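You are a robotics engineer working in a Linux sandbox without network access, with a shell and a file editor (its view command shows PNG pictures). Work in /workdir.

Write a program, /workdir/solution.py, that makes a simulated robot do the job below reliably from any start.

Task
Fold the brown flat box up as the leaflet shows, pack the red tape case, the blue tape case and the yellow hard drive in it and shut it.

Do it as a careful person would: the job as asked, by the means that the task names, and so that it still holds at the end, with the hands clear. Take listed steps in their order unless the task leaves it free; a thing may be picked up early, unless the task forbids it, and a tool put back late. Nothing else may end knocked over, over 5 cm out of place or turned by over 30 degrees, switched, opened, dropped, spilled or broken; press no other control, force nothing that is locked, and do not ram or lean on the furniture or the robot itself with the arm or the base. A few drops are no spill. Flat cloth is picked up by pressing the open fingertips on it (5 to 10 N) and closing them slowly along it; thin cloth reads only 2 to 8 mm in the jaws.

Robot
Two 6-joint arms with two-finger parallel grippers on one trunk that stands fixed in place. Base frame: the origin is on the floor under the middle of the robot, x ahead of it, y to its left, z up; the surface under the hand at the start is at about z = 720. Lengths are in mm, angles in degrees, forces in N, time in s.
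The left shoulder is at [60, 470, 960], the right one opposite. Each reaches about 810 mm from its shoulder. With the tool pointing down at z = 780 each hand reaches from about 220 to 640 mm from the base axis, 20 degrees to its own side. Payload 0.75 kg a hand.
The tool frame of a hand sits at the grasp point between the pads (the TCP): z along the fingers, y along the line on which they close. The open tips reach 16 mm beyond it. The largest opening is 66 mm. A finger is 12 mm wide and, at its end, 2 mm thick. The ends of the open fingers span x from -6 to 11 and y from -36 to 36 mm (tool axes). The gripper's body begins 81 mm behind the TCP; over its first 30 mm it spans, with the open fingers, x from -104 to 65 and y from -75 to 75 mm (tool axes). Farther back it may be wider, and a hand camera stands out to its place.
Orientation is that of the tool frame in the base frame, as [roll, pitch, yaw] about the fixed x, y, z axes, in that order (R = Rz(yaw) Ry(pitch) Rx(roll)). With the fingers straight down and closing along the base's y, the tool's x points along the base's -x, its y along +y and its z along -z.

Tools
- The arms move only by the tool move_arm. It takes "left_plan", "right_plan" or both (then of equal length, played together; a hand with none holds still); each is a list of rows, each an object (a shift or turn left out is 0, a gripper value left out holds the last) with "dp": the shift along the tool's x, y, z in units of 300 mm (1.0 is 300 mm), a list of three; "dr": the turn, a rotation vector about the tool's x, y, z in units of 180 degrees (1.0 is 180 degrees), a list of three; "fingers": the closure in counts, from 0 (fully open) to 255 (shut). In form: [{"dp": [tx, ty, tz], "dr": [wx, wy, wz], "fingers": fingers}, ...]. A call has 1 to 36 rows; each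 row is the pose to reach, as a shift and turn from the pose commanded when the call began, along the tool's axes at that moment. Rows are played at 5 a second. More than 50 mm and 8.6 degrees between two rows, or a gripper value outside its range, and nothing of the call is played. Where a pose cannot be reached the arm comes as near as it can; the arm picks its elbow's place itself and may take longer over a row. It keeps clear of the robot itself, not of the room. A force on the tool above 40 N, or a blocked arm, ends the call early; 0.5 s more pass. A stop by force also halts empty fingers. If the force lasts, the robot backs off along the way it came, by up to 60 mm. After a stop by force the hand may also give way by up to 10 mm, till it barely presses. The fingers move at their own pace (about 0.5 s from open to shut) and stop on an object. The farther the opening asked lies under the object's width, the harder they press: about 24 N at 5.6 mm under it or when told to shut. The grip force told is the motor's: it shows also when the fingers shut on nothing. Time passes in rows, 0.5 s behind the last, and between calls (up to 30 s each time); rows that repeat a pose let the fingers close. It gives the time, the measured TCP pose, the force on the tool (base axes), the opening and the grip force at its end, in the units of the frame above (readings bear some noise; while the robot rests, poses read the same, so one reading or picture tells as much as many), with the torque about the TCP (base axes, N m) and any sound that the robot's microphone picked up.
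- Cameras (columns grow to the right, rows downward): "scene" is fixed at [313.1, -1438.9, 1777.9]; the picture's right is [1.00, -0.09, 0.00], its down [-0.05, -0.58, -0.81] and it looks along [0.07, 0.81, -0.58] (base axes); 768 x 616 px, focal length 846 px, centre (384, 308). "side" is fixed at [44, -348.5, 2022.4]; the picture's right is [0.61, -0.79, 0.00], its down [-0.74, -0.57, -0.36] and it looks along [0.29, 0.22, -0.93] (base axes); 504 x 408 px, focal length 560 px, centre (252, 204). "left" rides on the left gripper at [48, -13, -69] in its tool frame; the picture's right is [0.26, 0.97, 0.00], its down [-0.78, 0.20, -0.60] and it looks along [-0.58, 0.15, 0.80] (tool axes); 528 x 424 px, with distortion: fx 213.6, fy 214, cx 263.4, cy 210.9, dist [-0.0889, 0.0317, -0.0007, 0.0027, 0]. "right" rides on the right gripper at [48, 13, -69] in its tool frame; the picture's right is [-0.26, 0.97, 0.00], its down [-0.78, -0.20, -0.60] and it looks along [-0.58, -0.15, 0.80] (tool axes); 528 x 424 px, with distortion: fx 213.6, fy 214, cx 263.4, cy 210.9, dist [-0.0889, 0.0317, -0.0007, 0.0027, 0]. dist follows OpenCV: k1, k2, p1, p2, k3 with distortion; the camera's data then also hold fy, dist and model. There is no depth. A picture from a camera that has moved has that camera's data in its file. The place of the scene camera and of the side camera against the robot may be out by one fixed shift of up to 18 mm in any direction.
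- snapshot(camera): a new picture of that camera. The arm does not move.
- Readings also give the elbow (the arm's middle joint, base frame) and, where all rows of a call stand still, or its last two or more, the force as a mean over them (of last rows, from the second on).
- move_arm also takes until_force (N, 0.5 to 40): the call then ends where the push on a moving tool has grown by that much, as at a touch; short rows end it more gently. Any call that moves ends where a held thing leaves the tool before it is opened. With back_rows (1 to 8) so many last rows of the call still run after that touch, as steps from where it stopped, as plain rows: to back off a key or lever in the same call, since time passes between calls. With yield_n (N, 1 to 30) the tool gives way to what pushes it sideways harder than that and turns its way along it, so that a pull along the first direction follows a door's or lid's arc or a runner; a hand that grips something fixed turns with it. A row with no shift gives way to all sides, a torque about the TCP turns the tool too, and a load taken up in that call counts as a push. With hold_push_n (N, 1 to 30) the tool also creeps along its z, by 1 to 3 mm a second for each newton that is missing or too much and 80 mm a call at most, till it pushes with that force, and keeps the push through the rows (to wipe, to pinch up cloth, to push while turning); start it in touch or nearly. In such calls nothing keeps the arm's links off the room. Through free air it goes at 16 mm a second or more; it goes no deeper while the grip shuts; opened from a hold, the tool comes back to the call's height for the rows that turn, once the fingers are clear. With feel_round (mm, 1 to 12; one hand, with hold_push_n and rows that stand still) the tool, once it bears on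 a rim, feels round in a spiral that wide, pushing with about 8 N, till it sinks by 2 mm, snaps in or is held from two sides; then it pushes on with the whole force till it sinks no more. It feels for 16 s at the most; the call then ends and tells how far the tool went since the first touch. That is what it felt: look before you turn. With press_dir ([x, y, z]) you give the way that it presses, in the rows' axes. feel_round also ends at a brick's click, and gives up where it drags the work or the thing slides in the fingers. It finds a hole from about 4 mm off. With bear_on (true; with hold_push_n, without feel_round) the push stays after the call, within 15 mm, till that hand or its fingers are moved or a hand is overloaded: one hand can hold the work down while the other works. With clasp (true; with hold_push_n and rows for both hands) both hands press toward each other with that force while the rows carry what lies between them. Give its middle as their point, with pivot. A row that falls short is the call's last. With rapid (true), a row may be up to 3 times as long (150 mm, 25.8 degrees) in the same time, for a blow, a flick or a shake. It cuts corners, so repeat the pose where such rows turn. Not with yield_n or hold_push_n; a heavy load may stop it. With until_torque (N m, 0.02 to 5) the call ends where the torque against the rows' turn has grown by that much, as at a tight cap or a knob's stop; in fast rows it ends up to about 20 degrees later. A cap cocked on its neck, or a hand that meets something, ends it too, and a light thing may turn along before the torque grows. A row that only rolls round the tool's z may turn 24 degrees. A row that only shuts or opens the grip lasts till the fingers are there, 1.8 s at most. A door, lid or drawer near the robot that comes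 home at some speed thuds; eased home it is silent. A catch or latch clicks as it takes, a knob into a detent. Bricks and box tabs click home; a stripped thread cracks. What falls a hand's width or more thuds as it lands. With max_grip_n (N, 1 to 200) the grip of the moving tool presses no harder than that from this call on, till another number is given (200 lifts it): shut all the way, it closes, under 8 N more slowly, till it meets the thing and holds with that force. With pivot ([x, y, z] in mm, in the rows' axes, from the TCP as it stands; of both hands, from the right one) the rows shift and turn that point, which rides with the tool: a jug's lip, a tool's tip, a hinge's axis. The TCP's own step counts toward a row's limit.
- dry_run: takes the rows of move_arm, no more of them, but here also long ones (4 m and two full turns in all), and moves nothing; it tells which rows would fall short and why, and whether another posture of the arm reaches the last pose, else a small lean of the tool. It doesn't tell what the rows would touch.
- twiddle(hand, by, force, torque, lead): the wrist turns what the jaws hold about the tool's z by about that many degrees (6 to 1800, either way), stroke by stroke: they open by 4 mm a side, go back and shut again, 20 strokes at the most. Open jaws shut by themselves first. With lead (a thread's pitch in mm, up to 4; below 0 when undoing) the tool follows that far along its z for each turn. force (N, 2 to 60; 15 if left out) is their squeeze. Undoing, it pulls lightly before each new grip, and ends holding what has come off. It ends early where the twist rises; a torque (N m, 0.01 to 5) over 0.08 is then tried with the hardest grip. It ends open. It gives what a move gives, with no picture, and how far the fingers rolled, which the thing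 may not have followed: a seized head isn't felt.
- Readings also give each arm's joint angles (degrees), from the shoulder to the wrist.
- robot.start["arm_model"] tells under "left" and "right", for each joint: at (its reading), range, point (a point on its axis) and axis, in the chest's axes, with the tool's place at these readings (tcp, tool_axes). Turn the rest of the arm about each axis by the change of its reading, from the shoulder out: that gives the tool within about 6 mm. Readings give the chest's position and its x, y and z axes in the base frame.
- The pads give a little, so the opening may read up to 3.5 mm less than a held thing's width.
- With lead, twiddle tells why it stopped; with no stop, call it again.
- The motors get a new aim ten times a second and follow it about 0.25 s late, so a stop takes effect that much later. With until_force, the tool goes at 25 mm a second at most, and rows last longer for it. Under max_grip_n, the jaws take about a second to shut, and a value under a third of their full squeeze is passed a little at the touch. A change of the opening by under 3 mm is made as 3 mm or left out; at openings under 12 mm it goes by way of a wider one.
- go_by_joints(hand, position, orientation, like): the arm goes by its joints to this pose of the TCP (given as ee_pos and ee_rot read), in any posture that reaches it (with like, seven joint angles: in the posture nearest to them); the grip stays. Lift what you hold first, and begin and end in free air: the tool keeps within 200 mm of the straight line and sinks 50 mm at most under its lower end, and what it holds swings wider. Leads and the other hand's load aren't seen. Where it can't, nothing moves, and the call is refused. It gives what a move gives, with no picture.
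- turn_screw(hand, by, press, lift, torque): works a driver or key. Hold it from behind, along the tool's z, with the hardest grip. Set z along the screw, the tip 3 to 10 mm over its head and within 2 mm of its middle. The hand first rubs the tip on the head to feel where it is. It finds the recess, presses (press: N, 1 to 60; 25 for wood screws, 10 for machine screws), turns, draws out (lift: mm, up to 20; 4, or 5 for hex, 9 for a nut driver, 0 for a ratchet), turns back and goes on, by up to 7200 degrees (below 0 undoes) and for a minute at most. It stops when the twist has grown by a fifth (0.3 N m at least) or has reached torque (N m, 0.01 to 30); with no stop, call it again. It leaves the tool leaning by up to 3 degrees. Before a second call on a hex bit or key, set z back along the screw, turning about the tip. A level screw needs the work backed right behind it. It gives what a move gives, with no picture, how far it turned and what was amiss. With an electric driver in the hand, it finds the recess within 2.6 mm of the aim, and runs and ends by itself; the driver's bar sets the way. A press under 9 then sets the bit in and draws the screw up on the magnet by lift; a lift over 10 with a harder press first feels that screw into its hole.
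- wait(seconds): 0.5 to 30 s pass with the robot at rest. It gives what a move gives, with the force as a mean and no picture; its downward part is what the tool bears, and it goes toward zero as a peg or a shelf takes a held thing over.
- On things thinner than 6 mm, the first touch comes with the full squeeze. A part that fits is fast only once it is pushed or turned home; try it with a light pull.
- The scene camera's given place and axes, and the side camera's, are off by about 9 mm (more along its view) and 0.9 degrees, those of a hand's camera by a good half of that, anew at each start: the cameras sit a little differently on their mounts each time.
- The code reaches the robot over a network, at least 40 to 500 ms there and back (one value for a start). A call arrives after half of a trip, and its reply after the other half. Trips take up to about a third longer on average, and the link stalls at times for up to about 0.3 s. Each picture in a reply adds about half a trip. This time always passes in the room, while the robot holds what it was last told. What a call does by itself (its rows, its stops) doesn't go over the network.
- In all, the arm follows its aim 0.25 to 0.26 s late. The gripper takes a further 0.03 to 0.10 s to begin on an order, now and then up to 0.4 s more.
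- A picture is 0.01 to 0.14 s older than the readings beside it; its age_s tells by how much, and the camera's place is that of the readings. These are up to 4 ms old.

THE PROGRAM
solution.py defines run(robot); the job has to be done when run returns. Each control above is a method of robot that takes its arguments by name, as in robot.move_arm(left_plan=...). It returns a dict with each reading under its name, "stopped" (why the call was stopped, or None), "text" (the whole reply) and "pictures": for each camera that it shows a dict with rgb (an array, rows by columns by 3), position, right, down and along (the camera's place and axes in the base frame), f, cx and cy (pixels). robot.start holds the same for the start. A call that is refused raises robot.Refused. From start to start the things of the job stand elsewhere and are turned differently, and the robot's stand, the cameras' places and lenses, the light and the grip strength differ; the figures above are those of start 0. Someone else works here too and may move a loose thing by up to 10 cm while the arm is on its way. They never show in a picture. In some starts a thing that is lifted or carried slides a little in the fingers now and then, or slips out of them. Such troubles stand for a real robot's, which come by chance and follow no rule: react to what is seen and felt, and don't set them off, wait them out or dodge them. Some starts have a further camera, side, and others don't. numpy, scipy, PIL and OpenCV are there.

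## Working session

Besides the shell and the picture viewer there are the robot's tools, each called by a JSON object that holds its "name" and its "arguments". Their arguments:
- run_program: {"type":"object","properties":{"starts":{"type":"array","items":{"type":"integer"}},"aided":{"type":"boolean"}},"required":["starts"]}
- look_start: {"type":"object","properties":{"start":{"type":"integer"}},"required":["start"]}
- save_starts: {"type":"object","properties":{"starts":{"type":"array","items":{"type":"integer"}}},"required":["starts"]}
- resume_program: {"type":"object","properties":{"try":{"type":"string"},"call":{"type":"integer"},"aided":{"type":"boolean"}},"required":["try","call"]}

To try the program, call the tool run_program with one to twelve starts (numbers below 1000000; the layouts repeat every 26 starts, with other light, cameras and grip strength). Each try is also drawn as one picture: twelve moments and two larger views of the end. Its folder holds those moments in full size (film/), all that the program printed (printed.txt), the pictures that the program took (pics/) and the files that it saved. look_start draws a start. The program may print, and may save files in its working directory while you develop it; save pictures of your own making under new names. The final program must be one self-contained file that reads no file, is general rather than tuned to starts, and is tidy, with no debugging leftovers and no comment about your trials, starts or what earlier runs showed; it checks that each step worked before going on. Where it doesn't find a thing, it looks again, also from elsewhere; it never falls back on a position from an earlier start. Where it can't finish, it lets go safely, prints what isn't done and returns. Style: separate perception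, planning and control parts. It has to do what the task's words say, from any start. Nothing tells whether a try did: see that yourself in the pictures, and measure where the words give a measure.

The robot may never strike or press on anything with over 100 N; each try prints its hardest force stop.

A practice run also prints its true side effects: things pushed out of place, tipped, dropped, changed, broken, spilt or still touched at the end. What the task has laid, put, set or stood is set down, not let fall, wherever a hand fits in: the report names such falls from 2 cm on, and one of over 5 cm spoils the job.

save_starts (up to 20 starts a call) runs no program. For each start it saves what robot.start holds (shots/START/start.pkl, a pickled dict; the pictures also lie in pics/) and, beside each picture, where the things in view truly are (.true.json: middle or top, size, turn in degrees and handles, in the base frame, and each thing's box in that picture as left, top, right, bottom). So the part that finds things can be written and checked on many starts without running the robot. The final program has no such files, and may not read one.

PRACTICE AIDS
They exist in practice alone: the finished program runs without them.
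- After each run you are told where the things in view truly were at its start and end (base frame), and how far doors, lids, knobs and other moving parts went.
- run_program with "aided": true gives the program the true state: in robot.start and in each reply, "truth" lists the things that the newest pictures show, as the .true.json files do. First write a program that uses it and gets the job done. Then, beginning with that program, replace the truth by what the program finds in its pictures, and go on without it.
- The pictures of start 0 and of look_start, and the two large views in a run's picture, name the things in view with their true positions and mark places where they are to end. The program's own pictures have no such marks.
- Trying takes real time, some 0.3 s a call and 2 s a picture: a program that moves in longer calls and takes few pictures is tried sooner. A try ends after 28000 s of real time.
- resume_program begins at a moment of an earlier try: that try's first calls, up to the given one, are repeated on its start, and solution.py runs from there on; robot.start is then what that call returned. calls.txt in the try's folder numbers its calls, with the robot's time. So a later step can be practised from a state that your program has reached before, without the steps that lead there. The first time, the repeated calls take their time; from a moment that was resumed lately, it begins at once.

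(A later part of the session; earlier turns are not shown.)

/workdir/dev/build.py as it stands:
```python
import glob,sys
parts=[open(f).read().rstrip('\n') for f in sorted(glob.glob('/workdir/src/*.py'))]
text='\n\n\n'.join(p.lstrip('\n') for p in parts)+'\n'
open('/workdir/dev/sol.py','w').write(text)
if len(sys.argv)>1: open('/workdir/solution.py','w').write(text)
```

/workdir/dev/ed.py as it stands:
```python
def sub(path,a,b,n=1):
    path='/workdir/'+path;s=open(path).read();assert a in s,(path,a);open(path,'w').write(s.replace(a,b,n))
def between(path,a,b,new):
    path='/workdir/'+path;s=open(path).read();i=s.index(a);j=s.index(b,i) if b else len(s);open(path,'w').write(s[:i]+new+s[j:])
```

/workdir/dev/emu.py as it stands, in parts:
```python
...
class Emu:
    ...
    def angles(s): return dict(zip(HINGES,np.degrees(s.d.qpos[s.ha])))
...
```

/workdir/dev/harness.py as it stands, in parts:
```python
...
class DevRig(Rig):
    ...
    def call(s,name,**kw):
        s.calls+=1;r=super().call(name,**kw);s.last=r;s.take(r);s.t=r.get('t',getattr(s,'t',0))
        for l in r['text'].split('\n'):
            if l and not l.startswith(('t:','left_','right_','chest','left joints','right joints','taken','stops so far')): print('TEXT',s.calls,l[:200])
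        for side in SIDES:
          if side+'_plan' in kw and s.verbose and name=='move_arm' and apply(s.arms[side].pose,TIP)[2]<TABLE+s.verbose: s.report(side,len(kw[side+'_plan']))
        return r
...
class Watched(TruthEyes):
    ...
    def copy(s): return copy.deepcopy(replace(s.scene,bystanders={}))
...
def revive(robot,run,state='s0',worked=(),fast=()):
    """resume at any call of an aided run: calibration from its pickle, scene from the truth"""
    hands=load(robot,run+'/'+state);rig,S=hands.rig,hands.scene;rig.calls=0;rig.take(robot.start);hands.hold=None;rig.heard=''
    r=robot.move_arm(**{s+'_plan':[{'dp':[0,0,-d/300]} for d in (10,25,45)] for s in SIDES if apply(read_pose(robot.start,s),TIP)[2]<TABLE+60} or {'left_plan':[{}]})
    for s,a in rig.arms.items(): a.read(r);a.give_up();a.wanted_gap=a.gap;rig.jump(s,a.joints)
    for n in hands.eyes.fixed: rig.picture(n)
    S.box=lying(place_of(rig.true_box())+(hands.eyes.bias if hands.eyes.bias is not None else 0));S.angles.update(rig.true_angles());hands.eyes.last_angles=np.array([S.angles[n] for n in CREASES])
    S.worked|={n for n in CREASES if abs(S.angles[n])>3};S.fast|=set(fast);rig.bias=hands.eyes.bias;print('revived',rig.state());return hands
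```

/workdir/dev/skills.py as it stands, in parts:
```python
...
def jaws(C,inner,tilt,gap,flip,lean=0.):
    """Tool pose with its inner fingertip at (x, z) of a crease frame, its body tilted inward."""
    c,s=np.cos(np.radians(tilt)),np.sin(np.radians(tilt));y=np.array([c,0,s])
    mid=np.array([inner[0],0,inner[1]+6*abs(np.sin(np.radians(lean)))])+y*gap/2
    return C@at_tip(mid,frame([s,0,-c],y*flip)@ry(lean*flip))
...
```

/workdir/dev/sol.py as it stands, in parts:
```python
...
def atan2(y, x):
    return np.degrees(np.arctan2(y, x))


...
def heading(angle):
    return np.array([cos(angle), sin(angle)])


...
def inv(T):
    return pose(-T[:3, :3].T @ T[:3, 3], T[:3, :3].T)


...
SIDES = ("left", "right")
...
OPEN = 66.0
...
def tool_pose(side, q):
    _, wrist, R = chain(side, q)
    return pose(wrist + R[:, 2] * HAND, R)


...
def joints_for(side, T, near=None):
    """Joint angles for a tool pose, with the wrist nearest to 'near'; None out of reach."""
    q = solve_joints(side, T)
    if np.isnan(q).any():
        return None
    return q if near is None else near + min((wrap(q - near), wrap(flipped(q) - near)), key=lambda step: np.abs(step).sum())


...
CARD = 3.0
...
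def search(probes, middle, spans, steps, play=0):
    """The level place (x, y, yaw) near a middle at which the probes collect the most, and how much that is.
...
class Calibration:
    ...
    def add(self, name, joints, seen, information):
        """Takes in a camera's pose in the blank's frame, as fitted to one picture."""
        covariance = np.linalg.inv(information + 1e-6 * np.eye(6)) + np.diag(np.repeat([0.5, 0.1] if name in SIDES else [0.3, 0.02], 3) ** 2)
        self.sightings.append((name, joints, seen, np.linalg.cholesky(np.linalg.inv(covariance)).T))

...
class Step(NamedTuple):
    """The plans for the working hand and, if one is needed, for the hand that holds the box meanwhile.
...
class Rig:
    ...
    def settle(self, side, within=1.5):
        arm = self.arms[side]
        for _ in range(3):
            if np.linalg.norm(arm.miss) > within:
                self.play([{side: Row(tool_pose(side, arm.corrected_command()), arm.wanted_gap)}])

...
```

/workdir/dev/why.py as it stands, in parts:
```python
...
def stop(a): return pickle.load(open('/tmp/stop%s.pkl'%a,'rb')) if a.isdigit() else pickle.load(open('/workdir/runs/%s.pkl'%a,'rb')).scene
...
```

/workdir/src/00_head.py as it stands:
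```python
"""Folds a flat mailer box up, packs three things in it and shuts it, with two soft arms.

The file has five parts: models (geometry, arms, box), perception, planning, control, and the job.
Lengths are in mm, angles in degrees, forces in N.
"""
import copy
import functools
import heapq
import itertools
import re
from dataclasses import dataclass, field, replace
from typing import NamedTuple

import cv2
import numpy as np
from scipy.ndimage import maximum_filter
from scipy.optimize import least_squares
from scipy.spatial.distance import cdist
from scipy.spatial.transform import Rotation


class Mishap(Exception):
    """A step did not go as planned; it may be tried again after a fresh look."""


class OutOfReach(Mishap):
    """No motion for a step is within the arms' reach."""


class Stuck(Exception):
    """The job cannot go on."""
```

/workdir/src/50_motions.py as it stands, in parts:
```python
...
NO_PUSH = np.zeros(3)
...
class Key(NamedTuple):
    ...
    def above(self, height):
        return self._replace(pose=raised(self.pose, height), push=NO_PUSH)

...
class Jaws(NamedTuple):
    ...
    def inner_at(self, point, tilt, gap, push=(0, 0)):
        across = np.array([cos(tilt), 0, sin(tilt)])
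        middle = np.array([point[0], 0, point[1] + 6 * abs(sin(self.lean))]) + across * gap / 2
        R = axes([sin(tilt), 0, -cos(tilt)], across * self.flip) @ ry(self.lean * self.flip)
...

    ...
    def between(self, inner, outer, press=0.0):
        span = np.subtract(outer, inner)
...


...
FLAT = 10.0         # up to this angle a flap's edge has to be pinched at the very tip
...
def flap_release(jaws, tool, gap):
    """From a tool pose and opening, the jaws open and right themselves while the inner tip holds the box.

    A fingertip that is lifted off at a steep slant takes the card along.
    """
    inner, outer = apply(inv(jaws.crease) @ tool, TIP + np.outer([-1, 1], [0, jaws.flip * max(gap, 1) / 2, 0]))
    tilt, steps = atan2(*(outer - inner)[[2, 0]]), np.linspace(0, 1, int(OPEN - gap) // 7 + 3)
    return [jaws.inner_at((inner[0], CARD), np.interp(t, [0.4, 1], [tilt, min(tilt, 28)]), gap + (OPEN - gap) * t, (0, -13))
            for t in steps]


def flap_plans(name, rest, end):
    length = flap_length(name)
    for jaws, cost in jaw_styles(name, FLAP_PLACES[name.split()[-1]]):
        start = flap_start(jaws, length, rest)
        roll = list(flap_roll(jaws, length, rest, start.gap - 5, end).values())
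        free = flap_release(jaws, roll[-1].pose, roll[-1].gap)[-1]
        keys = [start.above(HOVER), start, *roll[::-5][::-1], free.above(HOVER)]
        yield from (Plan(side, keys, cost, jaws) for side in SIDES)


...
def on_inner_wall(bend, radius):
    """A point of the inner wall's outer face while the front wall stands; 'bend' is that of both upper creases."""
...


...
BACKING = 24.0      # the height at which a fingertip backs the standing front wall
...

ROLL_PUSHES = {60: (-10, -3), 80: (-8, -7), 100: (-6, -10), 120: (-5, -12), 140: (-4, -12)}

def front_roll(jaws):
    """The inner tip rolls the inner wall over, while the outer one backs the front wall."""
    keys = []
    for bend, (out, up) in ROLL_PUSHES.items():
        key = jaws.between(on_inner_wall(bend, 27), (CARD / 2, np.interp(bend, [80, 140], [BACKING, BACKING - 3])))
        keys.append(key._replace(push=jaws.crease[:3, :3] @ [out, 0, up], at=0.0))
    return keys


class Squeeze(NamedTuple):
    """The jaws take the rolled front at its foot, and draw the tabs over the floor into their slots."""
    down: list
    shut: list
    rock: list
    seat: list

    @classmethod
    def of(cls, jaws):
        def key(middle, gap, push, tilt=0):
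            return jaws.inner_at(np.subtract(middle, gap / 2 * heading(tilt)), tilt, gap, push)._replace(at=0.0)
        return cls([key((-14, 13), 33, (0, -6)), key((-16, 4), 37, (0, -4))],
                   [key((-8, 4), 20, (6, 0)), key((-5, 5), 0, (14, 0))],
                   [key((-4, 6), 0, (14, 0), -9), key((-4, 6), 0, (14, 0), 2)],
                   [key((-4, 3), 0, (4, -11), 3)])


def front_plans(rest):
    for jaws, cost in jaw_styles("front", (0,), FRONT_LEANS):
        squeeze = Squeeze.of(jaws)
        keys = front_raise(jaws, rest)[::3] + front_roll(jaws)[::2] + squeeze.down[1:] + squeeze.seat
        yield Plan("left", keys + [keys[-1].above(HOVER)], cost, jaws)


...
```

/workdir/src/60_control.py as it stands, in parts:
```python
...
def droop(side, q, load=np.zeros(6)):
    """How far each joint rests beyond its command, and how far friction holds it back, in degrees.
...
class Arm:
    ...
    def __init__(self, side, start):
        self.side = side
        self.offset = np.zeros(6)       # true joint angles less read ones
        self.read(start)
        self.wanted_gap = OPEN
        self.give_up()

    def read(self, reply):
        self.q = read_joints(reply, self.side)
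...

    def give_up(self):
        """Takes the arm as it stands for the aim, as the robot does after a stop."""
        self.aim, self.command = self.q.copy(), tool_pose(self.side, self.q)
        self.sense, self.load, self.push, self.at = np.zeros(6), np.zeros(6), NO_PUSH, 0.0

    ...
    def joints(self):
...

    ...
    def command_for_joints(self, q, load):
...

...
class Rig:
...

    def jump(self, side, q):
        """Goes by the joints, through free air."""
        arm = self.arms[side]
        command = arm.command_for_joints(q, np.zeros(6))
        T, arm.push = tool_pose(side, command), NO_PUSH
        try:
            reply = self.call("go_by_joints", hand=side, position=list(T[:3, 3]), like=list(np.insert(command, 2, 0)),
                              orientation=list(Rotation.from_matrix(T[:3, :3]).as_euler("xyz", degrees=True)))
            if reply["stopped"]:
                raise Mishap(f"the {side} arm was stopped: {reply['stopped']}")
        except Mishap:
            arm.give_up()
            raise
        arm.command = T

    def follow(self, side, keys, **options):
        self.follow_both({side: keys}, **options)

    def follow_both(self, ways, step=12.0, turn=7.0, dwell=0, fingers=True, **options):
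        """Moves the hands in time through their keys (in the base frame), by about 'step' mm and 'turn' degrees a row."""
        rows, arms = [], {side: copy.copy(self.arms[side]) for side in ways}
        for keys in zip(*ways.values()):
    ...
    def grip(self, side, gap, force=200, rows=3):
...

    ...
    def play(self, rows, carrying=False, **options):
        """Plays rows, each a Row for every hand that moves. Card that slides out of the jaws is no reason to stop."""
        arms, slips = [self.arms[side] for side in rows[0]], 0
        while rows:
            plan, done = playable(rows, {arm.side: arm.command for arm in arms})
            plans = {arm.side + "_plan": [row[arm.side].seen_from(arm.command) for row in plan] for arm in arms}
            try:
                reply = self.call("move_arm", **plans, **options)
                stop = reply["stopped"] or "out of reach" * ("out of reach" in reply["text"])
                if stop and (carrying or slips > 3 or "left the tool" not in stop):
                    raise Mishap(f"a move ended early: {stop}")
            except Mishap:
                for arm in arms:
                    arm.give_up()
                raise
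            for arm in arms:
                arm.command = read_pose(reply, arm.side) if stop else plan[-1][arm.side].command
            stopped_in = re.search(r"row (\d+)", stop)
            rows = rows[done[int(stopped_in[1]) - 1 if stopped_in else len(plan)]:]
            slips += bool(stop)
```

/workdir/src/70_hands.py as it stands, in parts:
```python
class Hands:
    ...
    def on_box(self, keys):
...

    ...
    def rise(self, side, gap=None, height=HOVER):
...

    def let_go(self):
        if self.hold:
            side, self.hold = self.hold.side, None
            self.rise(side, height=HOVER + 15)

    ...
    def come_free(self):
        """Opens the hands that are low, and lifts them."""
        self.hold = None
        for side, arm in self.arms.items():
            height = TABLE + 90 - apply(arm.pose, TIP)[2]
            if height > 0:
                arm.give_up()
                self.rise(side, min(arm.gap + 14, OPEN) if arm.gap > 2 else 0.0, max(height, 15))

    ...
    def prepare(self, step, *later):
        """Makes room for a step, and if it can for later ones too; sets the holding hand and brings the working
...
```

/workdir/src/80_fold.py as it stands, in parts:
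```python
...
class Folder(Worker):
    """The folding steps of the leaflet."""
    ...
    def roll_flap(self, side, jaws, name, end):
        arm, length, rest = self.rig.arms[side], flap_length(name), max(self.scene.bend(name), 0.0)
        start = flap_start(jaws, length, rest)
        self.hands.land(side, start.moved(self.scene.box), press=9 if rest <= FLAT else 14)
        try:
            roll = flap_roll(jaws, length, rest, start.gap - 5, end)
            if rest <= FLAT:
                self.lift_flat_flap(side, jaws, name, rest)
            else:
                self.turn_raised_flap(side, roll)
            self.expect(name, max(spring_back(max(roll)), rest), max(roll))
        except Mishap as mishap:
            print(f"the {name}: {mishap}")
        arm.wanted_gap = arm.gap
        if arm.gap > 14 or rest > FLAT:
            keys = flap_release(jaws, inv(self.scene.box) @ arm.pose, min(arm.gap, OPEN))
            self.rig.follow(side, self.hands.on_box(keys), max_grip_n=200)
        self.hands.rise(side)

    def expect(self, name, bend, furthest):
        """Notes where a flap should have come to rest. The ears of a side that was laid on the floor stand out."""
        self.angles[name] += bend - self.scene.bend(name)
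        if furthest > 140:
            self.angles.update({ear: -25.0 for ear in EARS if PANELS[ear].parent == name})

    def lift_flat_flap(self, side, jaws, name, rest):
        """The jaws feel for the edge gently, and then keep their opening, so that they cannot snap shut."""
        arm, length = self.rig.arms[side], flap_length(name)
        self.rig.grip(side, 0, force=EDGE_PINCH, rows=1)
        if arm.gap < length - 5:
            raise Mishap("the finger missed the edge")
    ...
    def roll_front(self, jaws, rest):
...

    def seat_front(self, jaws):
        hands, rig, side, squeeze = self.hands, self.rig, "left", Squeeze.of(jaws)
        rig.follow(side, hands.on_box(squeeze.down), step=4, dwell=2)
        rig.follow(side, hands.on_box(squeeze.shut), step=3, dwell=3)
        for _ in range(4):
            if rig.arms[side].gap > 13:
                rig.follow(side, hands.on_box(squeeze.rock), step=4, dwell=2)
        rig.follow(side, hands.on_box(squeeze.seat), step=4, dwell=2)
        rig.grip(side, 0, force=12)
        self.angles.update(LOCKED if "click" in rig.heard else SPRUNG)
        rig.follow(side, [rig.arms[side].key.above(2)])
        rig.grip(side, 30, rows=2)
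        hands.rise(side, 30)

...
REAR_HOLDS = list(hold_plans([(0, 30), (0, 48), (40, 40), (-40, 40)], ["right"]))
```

```bash
cd /workdir
cd dev; cat > /tmp/e1.py <<'E'
from ed import *
sub('src/60_control.py','''        """Takes the arm as it stands for the aim, as the robot does after a stop."""
        self.aim, self.command = self.q.copy(), tool_pose(self.side, self.q)
''','''        """Takes the arm as it stands for the aim."""
        self.aim, self.command = self.q.copy(), tool_pose(self.side, self.q - droop(self.side, self.q)[0])
''')
sub('src/60_control.py','''        self.read(start)
        self.wanted_gap = OPEN
        self.give_up()
''','''        self.read(start)
        self.wanted_gap = OPEN
        self.give_up()
''')
between('src/60_control.py','''    def jump(self''','''    def follow(self''','''    def send(self, side):
        """Takes an arm to its command by the joints. Gives the reason if it was stopped."""
        T = self.arms[side].command
        like = np.insert(joints_for(side, T, self.arms[side].aim), 2, 0)
        return self.call("go_by_joints", hand=side, position=list(T[:3, 3]), like=list(like),
                         orientation=list(Rotation.from_matrix(T[:3, :3]).as_euler("xyz", degrees=True)))["stopped"]

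    def resume(self, moving):
        """A stop leaves both arms with commands that no reading shows. Sets known ones, first for an arm at rest."""
        for side in sorted(SIDES, key=lambda side: side in moving):
            with contextlib.suppress(Mishap):
                self.send(side)

    def abandon(self, moving):
        for side in moving:
            self.arms[side].give_up()
        self.resume(moving)

    def jump(self, side, q):
        """Goes by the joints, through free air."""
        arm = self.arms[side]
        arm.command, arm.push = tool_pose(side, arm.command_for_joints(q, np.zeros(6))), NO_PUSH
        try:
            if stop := self.send(side):
                raise Mishap(f"the {side} arm was stopped: {stop}")
        except Mishap:
            self.abandon([side])
            raise

''')
between('src/60_control.py','''            except Mishap:
                for arm in arms:''','''            slips += bool(stop)''','''            except Mishap:
                self.abandon(list(plan[0]))
                raise
            stopped_in = re.search(r"row (\\d+)", stop)
            played = min(int(stopped_in[1]), len(plan)) if stopped_in else len(plan)
            for arm in arms:
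                arm.command = plan[played - 1][arm.side].command
            if stop:
                self.resume(list(plan[0]))
            rows = rows[done[played]:]
''')
sub('src/00_head.py','import copy\n','import contextlib\nimport copy\n')
sub('src/70_hands.py','''                arm.give_up()
                self.rise''','''                self.rise''')
# release
between('src/50_motions.py','''    tilt, steps = atan2(''','''def flap_plans''','''    tilt, steps = atan2(*(outer - inner)[[2, 0]]), np.linspace(0, 1, int(OPEN - gap) // 7 + 3)
    keys = [jaws.inner_at((inner[0], CARD), np.interp(t, [0.4, 1], [tilt, min(tilt, 28)]), gap + (OPEN - gap) * t, (0, -11))
            for t in steps]
    return [key._replace(gap=earlier.gap) for earlier, key in zip(keys[:1] + keys, keys + keys[-1:])]


''')
sub('src/50_motions.py','''    A fingertip that is lifted off at a steep slant takes the card along.
''','''    A fingertip that is lifted off at a steep slant takes the card along. The fingers are quicker than the arm,
    so each opening comes one key late.
''')
between('src/80_fold.py','''        arm.wanted_gap = arm.gap
        if arm.gap > 14''','''    def expect(''','''        arm.wanted_gap = arm.gap
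        if arm.gap > 14 or rest > FLAT:
            self.release_flap(side, jaws)
        self.hands.rise(side)

    def release_flap(self, side, jaws):
        """Hands that still have the flap between their fingers would take the box along, so this is seen through."""
        arm = self.rig.arms[side]
        for _ in range(3):
            try:
                keys = flap_release(jaws, inv(self.scene.box) @ arm.pose, min(arm.gap, OPEN))
                return self.rig.follow(side, self.hands.on_box(keys), max_grip_n=200)
            except Mishap as mishap:
                print(f"letting a flap go: {mishap}")
                arm.wanted_gap = arm.gap

''')
# front
sub('src/50_motions.py','ROLL_PUSHES = {60: (-10, -3), 80: (-8, -7), 100: (-6, -10), 120: (-5, -12), 140: (-4, -12)}','ROLL_PUSHES = {60: (-10, -3), 80: (-8, -7), 100: (-6, -8), 120: (-4, -7)}')
sub('src/50_motions.py','jaws.between(on_inner_wall(bend, 27), (CARD / 2, np.interp(bend, [80, 140], [BACKING, BACKING - 3])))','jaws.between(on_inner_wall(bend, np.interp(bend, [80, 120], [27, 32])), (CARD / 2, BACKING))')
between('src/50_motions.py','''    """The jaws take the rolled front''','''def front_plans''','''    """The jaws take the rolled front near its foot, and draw the tabs over the floor into their slots.

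    The inner tip has to stay on the wall's face: below the edge, the wall would wedge itself against the finger.
    """
    down: list
    shut: list
    rock: list
    seat: list

    @classmethod
    def of(cls, jaws, height=9.0):
        def key(middle, gap, push, tilt=0):
            return jaws.inner_at(np.add(middle, [0, height]) - gap / 2 * heading(tilt), tilt, gap, push)._replace(at=0.0)
        return cls([key((-17, 10), 37, (-3, -5)), key((-13, 3), 29, (0, -4)), key((-10, 0), 23, (0, -2))],
                   [key((-8, 0), 18, (6, 0), -2), key((-5, 0), 0, (14, 0), -6)],
                   [key((-4, 0), 0, (14, 0), 2), key((-4, 0), 0, (14, 0), -10)],
                   [key((-4, -2), 0, (4, -11), 3)])


''')
sub('src/50_motions.py','squeeze.down[1:] + squeeze.seat','squeeze.down[2:] + squeeze.seat')
between('src/80_fold.py','''        hands, rig, side, squeeze = ''','''        rig.follow(side, hands.on_box(squeeze.seat)''','''        hands, rig, side = self.hands, self.rig, "left"
        for height in (9, 13, 7):
            squeeze = Squeeze.of(jaws, height)
            rig.follow(side, hands.on_box(squeeze.down), step=4, dwell=1)
            rig.follow(side, hands.on_box(squeeze.shut), step=3, dwell=3)
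            for _ in range(5):
                if 13 < rig.arms[side].gap < 25:
                    rig.follow(side, hands.on_box(squeeze.rock), step=4, dwell=2)
            if rig.arms[side].gap <= 13:
                break
            rig.follow(side, [rig.arms[side].key.above(0)])
            rig.grip(side, 40, rows=2)
''')
E
PYTHONPATH=.:$PYTHONPATH python3 /tmp/e1.py && python3 build.py; cd ..; sed -i 's/a.read(r);a.give_up();a.wanted_gap=a.gap;rig.jump(s,a.joints)/a.read(r);a.give_up();a.wanted_gap=a.gap\n    rig.resume([])/' dev/harness.py; cat > solution.py <<'E'
import sys; sys.path.insert(0,'/workdir/dev')
from harness import *
@guard
def run(robot):
    hands=revive(robot,'061_start22','s2');F=Folder(hands);rig=hands.rig
    rest=F.angles['front'];plan=hands.prepare(Step(list(front_plans(rest)), REAR_HOLDS));jaws=plan.style
    rig.verbose=60;rig.other=True
    F.roll_front(jaws,rest);F.seat_front(jaws)
E
```

```text
(no output)
```

{"name": "resume_program", "arguments": {"try": "061_start22", "call": 381, "aided": true}}

```text
start 22: the program ran to its end; ended at 616 s after 40 calls; force stops 0; side effects: masters is still touched; picture: runs/066_start22/film.png
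truly, at the start (base frame, mm): brown flat box middle [468.0, -128.0, 721.0], turned -173.0 degrees; red tape case middle [394.0, 308.0, 740.0], turned 24.0 degrees; brown flat box inside top [468.0, -130.0, 723.0], turned -173.0 degrees; blue tape case middle [428.0, 230.0, 740.0], turned 24.0 degrees; yellow hard drive middle [462.0, 152.0, 740.0], turned 24.0 degrees; brown flat box right side middle [345.0, -144.0, 721.0], turned to 0.0 degrees (shut 90.0, open 0.0); brown flat box right front ear middle [333.0, -44.0, 721.0], turned to -0.0 degrees (shut 90.0, open 0.0); small work board middle [428.0, 230.0, 726.0], turned 24.0 degrees; brown flat box right back ear middle [358.0, -240.0, 721.0], turned to 0.0 degrees (shut 90.0, open 0.0); brown flat box front wall middle [455.0, -31.0, 721.0], turned to -0.0 degrees (shut 90.0, open 0.0); brown flat box wall top middle [452.0, -6.0, 721.0], turned to -0.0 degrees (shut 90.0, open 0.0); brown flat box inner wall middle [449.0, 18.0, 721.0], turned to 0.0 degrees (shut 90.0, open 0.0); brown flat box back wall middle [480.0, -226.0, 721.0], turned to -0.0 degrees (shut 90.0, open 0.0); brown flat box right lid wing middle [380.0, -335.0, 721.0], turned to 0.0 degrees (shut 90.0, open 0.0); brown flat box lid middle [492.0, -318.0, 721.0], turned to 0.0 degrees (shut 90.0, open 0.0); brown flat box left side middle [590.0, -113.0, 721.0], turned to 0.0 degrees (shut 90.0, open 0.0)
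truly, at the end (base frame, mm): brown flat box middle [350.0, -94.0, 721.0], turned -179.0 degrees; red tape case middle [394.0, 308.0, 740.0], turned 24.0 degrees; brown flat box inside top [350.0, -95.0, 723.0], turned -179.0 degrees; blue tape case middle [428.0, 230.0, 740.0], turned 24.0 degrees; yellow hard drive middle [462.0, 152.0, 740.0], turned 24.0 degrees; brown flat box back wall middle [352.0, -192.0, 722.0], turned to 0.4 degrees (shut 90.0, open 0.0); brown flat box inner wall middle [348.0, -14.0, 765.0], turned to 52.8 degrees (shut 90.0, open 0.0); brown flat box wall top middle [347.0, 8.0, 758.0], turned to 66.3 degrees (shut 90.0, open 0.0); brown flat box front wall middle [348.0, -4.0, 738.0], turned to 51.5 degrees (shut 90.0, open 0.0); brown flat box left back ear middle [430.0, -173.0, 743.0], turned to 72.2 degrees (shut 90.0, open 0.0); brown flat box right back ear middle [273.0, -175.0, 743.0], turned to 75.5 degrees (shut 90.0, open 0.0); brown flat box left front ear middle [423.0, -17.0, 744.0], turned to 85.8 degrees (shut 90.0, open 0.0); brown flat box right front ear middle [274.0, -21.0, 743.0], turned to 87.3 degrees (shut 90.0, open 0.0); brown flat box left side middle [452.0, -92.0, 743.0], turned to 88.4 degrees (shut 90.0, open 0.0); brown flat box right side middle [248.0, -96.0, 743.0], turned to 90.2 degrees (shut 90.0, open 0.0); brown flat box lid middle [354.0, -285.0, 722.0], turned to -0.4 degrees (shut 90.0, open 0.0)
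truly, parts that move: brown flat box right side turns from 90 (shut) to 0 (open) degrees: 0 at the start, 0 to 90.3 on the way, 90.2 at the end; brown flat box right front ear turns from 90 (shut) to 0 (open) degrees: -0 at the start, -0 to 90 on the way, 87.3 at the end; brown flat box right back ear turns from 90 (shut) to 0 (open) degrees: 0 at the start, 0 to 75.6 on the way, 75.5 at the end; brown flat box front wall turns from 90 (shut) to 0 (open) degrees: -0 at the start, -0 to 90.6 on the way, 51.5 at the end; brown flat box wall top turns from 90 (shut) to 0 (open) degrees: -0 at the start, -0 to 98.8 on the way, 66.3 at the end; brown flat box inner wall turns from 90 (shut) to 0 (open) degrees: 0 at the start, 0 to 100.9 on the way, 52.8 at the end; brown flat box back wall turns from 90 (shut) to 0 (open) degrees: -0 at the start, -0 to 0.8 on the way, 0.4 at the end; brown flat box right lid wing turns from 90 (shut) to 0 (open) degrees: 0 at the start, 0 to 0.1 on the way, 0.1 at the end
```

```bash
cd /workdir; r=$(ls runs | tail -1); echo $r; grep -v '^ *$' runs/$r/printed.txt | cut -c1-160 | sed 's/ *$//; s/; the commanded.*//'; sed -i 's/061_start22/061_start0/' solution.py; cat dev/why.py | head -40
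```

```text
066_start22
revived B353,-94,-178 fr=27 to=58 rs=79 rfe=70 rbe=76 ls=76 lfe=69 lbe=72
17 l4 [0 -132 30][0 -78 67] F[2 -3 3] g66/0 o[-3 49 5]F[-3 -4 16]
18 l21 [0 -78 21][0 -43 27] F[2 -6 7] g36/0 o[-3 49 5]F[-2 -4 18] fr=90 to=99 in=24 rs=90 rfe=90 ls=90 lfe=90
TEXT 19 stopped in row 7 (left hand): the held thing left the tool
19 l7 [0 -78 21][0 -56 21] F[4 -6 0] g22/8 o[-3 49 6]F[1 2 6] B352,-96,-178 in=52
22 l6 [0 -78 21][0 -62 23] F[-4 17 5] g17/30 o[-3 49 5]F[-4 -5 15] in=62
23 l6 [-1 -78 22][-1 -63 25] F[-1 12 9] g16/27 o[-3 49 5]F[-4 -4 14] to=96
24 l6 [0 -78 23][0 -63 26] F[-1 12 11] g16/26 o[-3 49 5]F[-3 -3 16]
25 l6 [-1 -79 24][0 -63 27] F[-1 10 11] g16/25 o[-3 49 5]F[-3 -3 16]
26 l6 [0 -78 24][0 -63 27] F[0 9 11] g15/24 o[-3 49 5]F[-3 -4 16]
27 l6 [0 -78 25][0 -63 27] F[-1 9 12] g15/24 o[-3 49 5]F[-3 -5 16]
28 l2 [0 -78 25][0 -63 28] F[6 -12 2] g15/23 o[-3 49 5]F[0 0 20]
29 l2 [-1 -85 25][-2 -46 33] F[1 -3 1] g40/0 o[-3 49 5]F[-2 -2 20] fr=83 to=83 in=39
TEXT 30 stopped in row 11 (left hand): the held thing left the tool
30 l11 [2 -78 17][2 -56 16] F[4 -8 -1] g22/5 o[-3 49 6]F[2 4 8] tilt1 fr=90 to=98 in=58
33 l6 [2 -78 15][2 -59 17] F[-4 19 1] g19/30 o[-3 49 5]F[-2 -8 12] B349,-93,-179 to=94 in=65
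34 l7 [2 -78 17][2 -66 19] F[-1 12 3] g13/30 o[-3 49 5]F[-1 -6 15] to=74 in=97
35 l5 [2 -78 17][2 -65 17] F[9 -11 24] g13/30 o[-3 50 5]F[-2 -5 14] to=71 in=100
36 l3 [2 -78 17][2 -65 16] F[8 -10 22] g14/14 o[-3 49 5]F[-1 -5 15]
37 l2 [2 -78 18][2 -65 17] F[0 -1 1] g14/14 o[-3 50 5]F[3 0 22]
38 l2 [1 -83 20][1 -52 19] F[-1 3 -2] g31/1 o[-3 50 5]F[0 -3 20] fr=86 to=75 in=74
"""why a step finds no plan"""
from pv import *
def parts(ch,S,item=None):
    w=ch.joints;sh=ch.shape;P=np.vstack(sh);rad=LINK_RADIUS*(np.arange(len(P))>=len(sh.fingers)+len(sh.palm));ends=np.minimum(w-JOINT_RANGE[:,0],JOINT_RANGE[:,1]-w).min(0)
    d={'end%d'%ends.argmin():2*(ends.min()-4.5),'elbow':w[:,2].min()-30,'wrist':np.abs(w[:,4]).min()-11,'stand':(STAND.distance(P)-rad).min()-15,'table':4*(sh.palm[:,2].min()-TABLE-3.5)}
    for k,b in S.obstacles().items():
        if k!=item: d[k[:4]]=(b.distance(P)-rad)[len(sh.fingers) if item and k=='clutter' else 0:].min()-6
    if ch.plan.avoid: d['panels']=3*(min(b.distance(sh.hand).min() for b in S.panel_blocks(ch.plan.avoid))-6)
    return '%s c%.1f '%(ch.plan.side[0],ch.plan.cost)+' '.join('%s %.0f'%kv for kv in d.items() if kv[1]<8)
def explain(step,S):
    p=Chooser(step,S).pick(S,-40)
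    if not p: return 'none'
    return 'room %.0f work %s | hold %s'%(p.room,parts(p.work,S,step.item),parts(p.hold,S) if p.hold else '')
def survey_places(step,S,turning=True,every=7,top=5):
    W=list(ways_for_box(S,turning));C=Chooser(step,S);out=[];P=np.array([w[-1] for w,c in W]).reshape(-1,3)
    print('reachable',len(W),P.min(0,initial=999).round(),P.max(0,initial=-999).round(),'here',place_of(S.box).round(),explain(step,S))
    for w,c in W[::max(every,len(W)//150)]:
        p=C.pick(replace(S,box=lying(w[-1])),-12)
        if p: out.append((p.room,c,w[-1]))
    print(' feasible',sum(r>0.5 for r,*_ in out),'of',len(W[::max(every,len(W)//150)]))
    for r,c,p in sorted(out,key=lambda o:-o[0])[:top]: print('  ',p.round(),'cost %.1f'%c,explain(step,replace(S,box=lying(p))))
def stop(a): return pickle.load(open('/tmp/stop%s.pkl'%a,'rb')) if a.isdigit() else pickle.load(open('/workdir/runs/%s.pkl'%a,'rb')).scene
def carry(S,name,x): goal=lying([x,PACKED_Y,90],CARD);return Step(lambda there:list(carry_plans(there,name,goal)),item=name)
```

```bash
cd /workdir/dev; cat > /tmp/e1.py <<'E'
from ed import *
sub('src/50_motions.py','[key((-17, 10), 37, (-3, -5)), key((-13, 3), 29, (0, -4)), key((-10, 0), 23, (0, -2))]','[key((-17, 12), 37, (-3, -7)), key((-13, 7), 29, (0, -8)), key((-10.5, 0), 24, (0, -8))]')
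sub('src/80_fold.py','''step=4, dwell=1)
''','''step=4, dwell=1)
            rig.settle(side, 2.5)
''')
sub('src/80_fold.py','for height in (9, 13, 7):','for height in (9, 7, 11):')
sub('src/80_fold.py','if 13 < rig.arms[side].gap < 25:','if 11 < rig.arms[side].gap < 25:')
sub('src/80_fold.py','if rig.arms[side].gap <= 13:','if rig.arms[side].gap <= 11:')
E
PYTHONPATH=.:$PYTHONPATH python3 /tmp/e1.py && python3 build.py; sed -i 's/061_start0/061_start22/' ../solution.py
```

```text
(no output)
```

{"name": "resume_program", "arguments": {"try": "061_start22", "call": 381, "aided": true}}

```text
start 22: the program ran to its end; ended at 604 s after 33 calls; force stops 0; side effects: masters is still touched; picture: runs/067_start22/film.png
truly, at the start (base frame, mm): brown flat box middle [468.0, -128.0, 721.0], turned -173.0 degrees; red tape case middle [394.0, 308.0, 740.0], turned 24.0 degrees; brown flat box inside top [468.0, -130.0, 723.0], turned -173.0 degrees; blue tape case middle [428.0, 230.0, 740.0], turned 24.0 degrees; yellow hard drive middle [462.0, 152.0, 740.0], turned 24.0 degrees; brown flat box right side middle [345.0, -144.0, 721.0], turned to 0.0 degrees (shut 90.0, open 0.0); brown flat box right front ear middle [333.0, -44.0, 721.0], turned to -0.0 degrees (shut 90.0, open 0.0); small work board middle [428.0, 230.0, 726.0], turned 24.0 degrees; brown flat box right back ear middle [358.0, -240.0, 721.0], turned to 0.0 degrees (shut 90.0, open 0.0); brown flat box front wall middle [455.0, -31.0, 721.0], turned to -0.0 degrees (shut 90.0, open 0.0); brown flat box wall top middle [452.0, -6.0, 721.0], turned to -0.0 degrees (shut 90.0, open 0.0); brown flat box inner wall middle [449.0, 18.0, 721.0], turned to 0.0 degrees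 (shut 90.0, open 0.0); brown flat box back wall middle [480.0, -226.0, 721.0], turned to -0.0 degrees (shut 90.0, open 0.0); brown flat box right lid wing middle [380.0, -335.0, 721.0], turned to 0.0 degrees (shut 90.0, open 0.0); brown flat box lid middle [492.0, -318.0, 721.0], turned to 0.0 degrees (shut 90.0, open 0.0); brown flat box left side middle [590.0, -113.0, 721.0], turned to 0.0 degrees (shut 90.0, open 0.0)
truly, at the end (base frame, mm): brown flat box middle [350.0, -94.0, 721.0], turned -178.0 degrees; red tape case middle [394.0, 308.0, 740.0], turned 24.0 degrees; brown flat box inside top [350.0, -96.0, 723.0], turned -178.0 degrees; blue tape case middle [428.0, 230.0, 740.0], turned 24.0 degrees; yellow hard drive middle [462.0, 152.0, 740.0], turned 24.0 degrees; brown flat box wall top middle [348.0, -20.0, 765.0], turned to 86.1 degrees (shut 90.0, open 0.0); brown flat box back wall middle [353.0, -192.0, 722.0], turned to 0.3 degrees (shut 90.0, open 0.0); brown flat box inner wall middle [348.0, -24.0, 744.0], turned to 92.9 degrees (shut 90.0, open 0.0); brown flat box front wall middle [347.0, -17.0, 743.0], turned to 89.3 degrees (shut 90.0, open 0.0); brown flat box left back ear middle [430.0, -172.0, 743.0], turned to 72.2 degrees (shut 90.0, open 0.0); brown flat box right back ear middle [274.0, -175.0, 743.0], turned to 75.5 degrees (shut 90.0, open 0.0); brown flat box left front ear middle [422.0, -18.0, 743.0], turned to 89.5 degrees (shut 90.0, open 0.0); brown flat box right front ear middle [273.0, -23.0, 743.0], turned to 89.5 degrees (shut 90.0, open 0.0); brown flat box left side middle [451.0, -91.0, 743.0], turned to 90.2 degrees (shut 90.0, open 0.0); brown flat box right side middle [248.0, -97.0, 743.0], turned to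 90.2 degrees (shut 90.0, open 0.0); brown flat box lid middle [355.0, -285.0, 722.0], turned to -0.3 degrees (shut 90.0, open 0.0)
truly, parts that move: brown flat box right side turns from 90 (shut) to 0 (open) degrees: 0 at the start, 0 to 90.3 on the way, 90.2 at the end; brown flat box right front ear turns from 90 (shut) to 0 (open) degrees: -0 at the start, -0 to 90 on the way, 89.5 at the end; brown flat box right back ear turns from 90 (shut) to 0 (open) degrees: 0 at the start, 0 to 75.6 on the way, 75.5 at the end; brown flat box front wall turns from 90 (shut) to 0 (open) degrees: -0 at the start, -0 to 90.6 on the way, 89.3 at the end; brown flat box wall top turns from 90 (shut) to 0 (open) degrees: -0 at the start, -0 to 98.8 on the way, 86.1 at the end; brown flat box inner wall turns from 90 (shut) to 0 (open) degrees: 0 at the start, 0 to 109.1 on the way, 92.9 at the end; brown flat box back wall turns from 90 (shut) to 0 (open) degrees: -0 at the start, -0 to 1.6 on the way, 0.3 at the end; brown flat box right lid wing turns from 90 (shut) to 0 (open) degrees: 0 at the start, 0 to 0.1 on the way, 0.1 at the end
```

```bash
cd /workdir; cat > dev/lr.sh <<'E'
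#!/bin/bash
# the last run's log, compact
r=$(ls /workdir/runs | tail -1); echo $r $(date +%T); grep -a -v '^ *$' /workdir/runs/$r/printed.txt | sed 's/ *$//; s/; the commanded.*//; s/ o\[.*\]F\[\(.*\) \(.*\) \([-0-9]*\)\]/ h\3/; s/stopped in row/row/; s/ hand): the held thing left the tool/) slip/' | cut -c1-${1:-160} | tr '\n' '|'; echo
E
chmod +x dev/lr.sh; dev/lr.sh; sed -i 's/061_start22/061_start0/' solution.py
```

```text
067_start22 08:58:32
revived B353,-94,-178 fr=27 to=58 rs=79 rfe=70 rbe=76 ls=76 lfe=69 lbe=72|17 l4 [0 -133 30][0 -78 66] F[2 -3 3] g66/0 h16|18 l21 [-1 -78 21][-1 -42 27] F[3 -6 8] g36/0 h18 fr=91 to=99 in=24 rs=90 rfe=90 ls=90 lfe=90|TEXT 19 row 7 (left) slip|19 l7 [-2 -78 15][-1 -54 15] F[4 -6 -1] g24/6 h6 in=56|22 l1 [-1 -78 13][-1 -54 13] F[5 -9 15] g24/6 h16|23 l1 [-2 -78 11][-2 -55 11] F[1 -3 22] g23/28 h16 in=59|24 l1 [-2 -78 11][-2 -56 11] F[-1 -1 21] g22/28 h16|25 l7 [-1 -78 11][-1 -58 13] F[-3 16 -3] g20/32 h14 B347,-91,-177 to=93 in=67|26 l6 [-2 -78 13][-1 -65 15] F[0 11 3] g13/33 h15 to=74 in=98|27 l6 [-2 -78 13][-2 -68 14] F[0 11 0] g10/33 h17 to=70 in=109|TEXT 28 heard: click, click|28 l5 [-2 -78 12][-2 -69 11] F[8 -15 24] g8/27 h15 to=86 in=95|29 l3 [-3 -78 9][-3 -69 8] F[4 -6 19] g9/13 h17|30 l2 [-3 -78 13][-3 -69 12] F[6 -15 -3] g9/12 h24 B349,-94,-178 tilt1|31 l2 [-4 -83 17][-4 -53 16] F[0 0 -2] g30/0 h19|
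```

{"name": "resume_program", "arguments": {"try": "061_start0", "call": 414, "aided": true}}

```text
start 0: the program ran to its end; ended at 808 s after 33 calls; force stops 0; side effects: masters is still touched; picture: runs/068_start0/film.png
truly, at the start (base frame, mm): brown flat box middle [446.0, -185.0, 721.0], turned 179.0 degrees; red tape case middle [406.0, 112.0, 740.0], turned 160.0 degrees; brown flat box inside top [446.0, -187.0, 723.0], turned 179.0 degrees; blue tape case middle [435.0, 192.0, 740.0], turned 160.0 degrees; yellow hard drive middle [465.0, 272.0, 740.0], turned 160.0 degrees; small work board middle [435.0, 192.0, 726.0], turned 160.0 degrees; brown flat box inner wall middle [447.0, -38.0, 721.0], turned to 0.0 degrees (shut 90.0, open 0.0); brown flat box wall top middle [447.0, -62.0, 721.0], turned to -0.0 degrees (shut 90.0, open 0.0); brown flat box right side middle [322.0, -184.0, 721.0], turned to 0.0 degrees (shut 90.0, open 0.0); brown flat box front wall middle [447.0, -87.0, 721.0], turned to -0.0 degrees (shut 90.0, open 0.0); brown flat box right front ear middle [324.0, -84.0, 721.0], turned to -0.0 degrees (shut 90.0, open 0.0); brown flat box right back ear middle [322.0, -282.0, 721.0], turned to 0.0 degrees (shut 90.0, open 0.0); brown flat box back wall middle [445.0, -284.0, 721.0], turned to -0.0 degrees (shut 90.0, open 0.0); brown flat box left front ear middle [570.0, -86.0, 721.0], turned to -0.0 degrees (shut 90.0, open 0.0); brown flat box right lid wing middle [330.0, -378.0, 721.0], turned to 0.0 degrees (shut 90.0, open 0.0); brown flat box left side middle [569.0, -187.0, 721.0], turned to 0.0 degrees (shut 90.0, open 0.0)
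truly, at the end (base frame, mm): brown flat box middle [361.0, -128.0, 721.0], turned 154.0 degrees; red tape case middle [406.0, 112.0, 740.0], turned 160.0 degrees; brown flat box inside top [360.0, -129.0, 723.0], turned 154.0 degrees; blue tape case middle [435.0, 192.0, 740.0], turned 160.0 degrees; yellow hard drive middle [465.0, 272.0, 740.0], turned 160.0 degrees; brown flat box wall top middle [393.0, -61.0, 765.0], turned to 82.1 degrees (shut 90.0, open 0.0); brown flat box inner wall middle [391.0, -65.0, 744.0], turned to 96.8 degrees (shut 90.0, open 0.0); brown flat box back wall middle [318.0, -216.0, 721.0], turned to 0.1 degrees (shut 90.0, open 0.0); brown flat box front wall middle [394.0, -58.0, 743.0], turned to 89.4 degrees (shut 90.0, open 0.0); brown flat box left back ear middle [396.0, -234.0, 743.0], turned to 73.2 degrees (shut 90.0, open 0.0); brown flat box right back ear middle [256.0, -165.0, 743.0], turned to 76.4 degrees (shut 90.0, open 0.0); brown flat box right front ear middle [326.0, -29.0, 743.0], turned to 89.6 degrees (shut 90.0, open 0.0); brown flat box left front ear middle [460.0, -94.0, 743.0], turned to 89.5 degrees (shut 90.0, open 0.0); brown flat box left side middle [452.0, -172.0, 743.0], turned to 90.3 degrees (shut 90.0, open 0.0); brown flat box right side middle [270.0, -83.0, 743.0], turned to 90.3 degrees (shut 90.0, open 0.0); brown flat box lid middle [277.0, -300.0, 722.0], turned to -0.1 degrees (shut 90.0, open 0.0)
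truly, parts that move: brown flat box inner wall turns from 90 (shut) to 0 (open) degrees: 0 at the start, -1.8 to 108.6 on the way, 96.8 at the end; brown flat box wall top turns from 90 (shut) to 0 (open) degrees: -0 at the start, -0 to 125.7 on the way, 82.1 at the end; brown flat box right side turns from 90 (shut) to 0 (open) degrees: 0 at the start, 0 to 159.1 on the way, 90.3 at the end; brown flat box front wall turns from 90 (shut) to 0 (open) degrees: -0 at the start, -0.5 to 90.5 on the way, 89.4 at the end; brown flat box right front ear turns from 90 (shut) to 0 (open) degrees: -0 at the start, -73.6 to 128.8 on the way, 89.6 at the end; brown flat box right back ear turns from 90 (shut) to 0 (open) degrees: 0 at the start, -73.6 to 136.1 on the way, 76.4 at the end; brown flat box back wall turns from 90 (shut) to 0 (open) degrees: -0 at the start, -0.2 to 0.4 on the way, 0.1 at the end; brown flat box left front ear turns from 90 (shut) to 0 (open) degrees: -0 at the start, -71.5 to 128.1 on the way, 89.5 at the end
```

```bash
cd /workdir; dev/lr.sh
```

```text
068_start0 09:12:54
revived B362,-130,154 fr=27 to=57 rs=81 rfe=72 rbe=76 ls=80 lfe=71 lbe=70|17 l4 [-1 -133 31][-1 -78 68] F[4 -1 2] g66/0 h18|18 l1 [-1 -130 31][-1 -75 68] F[-4 2 -2] g66/0 h19|19 l1 [1 -131 32][1 -77 69] F[-5 1 -3] g66/0 h18|20 l21 [3 -78 19][3 -42 25] F[5 -4 6] g37/2 h20 fr=89 to=98 in=31 rs=90 rfe=90 ls=90 lfe=90 lbe=73|21 l7 [6 -77 5][6 -52 5] F[7 -2 13] g26/8 h18 in=58|22 l1 [6 -77 5][6 -52 5] F[8 -1 6] g25/8 h20|23 l1 [5 -78 6][5 -52 6] F[13 -5 -4] g25/7 h23|24 l1 [1 -78 7][1 -52 7] F[5 3 -4] g25/4 h21|25 l7 [1 -77 6][1 -58 8] F[-3 11 -5] g20/21 h17 B360,-127,154 to=84 in=80|26 l6 [1 -77 7][2 -66 8] F[-7 13 -3] g12/21 h18 to=70 in=106|27 l6 [1 -77 7][1 -67 8] F[-3 11 -1]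 g11/19 h17|28 l5 [0 -77 6][0 -69 5] F[12 -5 19] g9/24 h17 to=77 in=104|29 l3 [0 -78 6][0 -69 5] F[11 -4 17] g9/12 h18|30 l2 [0 -77 7][0 -69 6] F[8 -7 -8] g9/12 h25|TEXT 31 heard: click, click|31 l2 [-4 -84 15][-4 -54 14] F[0 0 -2] g30/0 h20 to=82 in=97|
```

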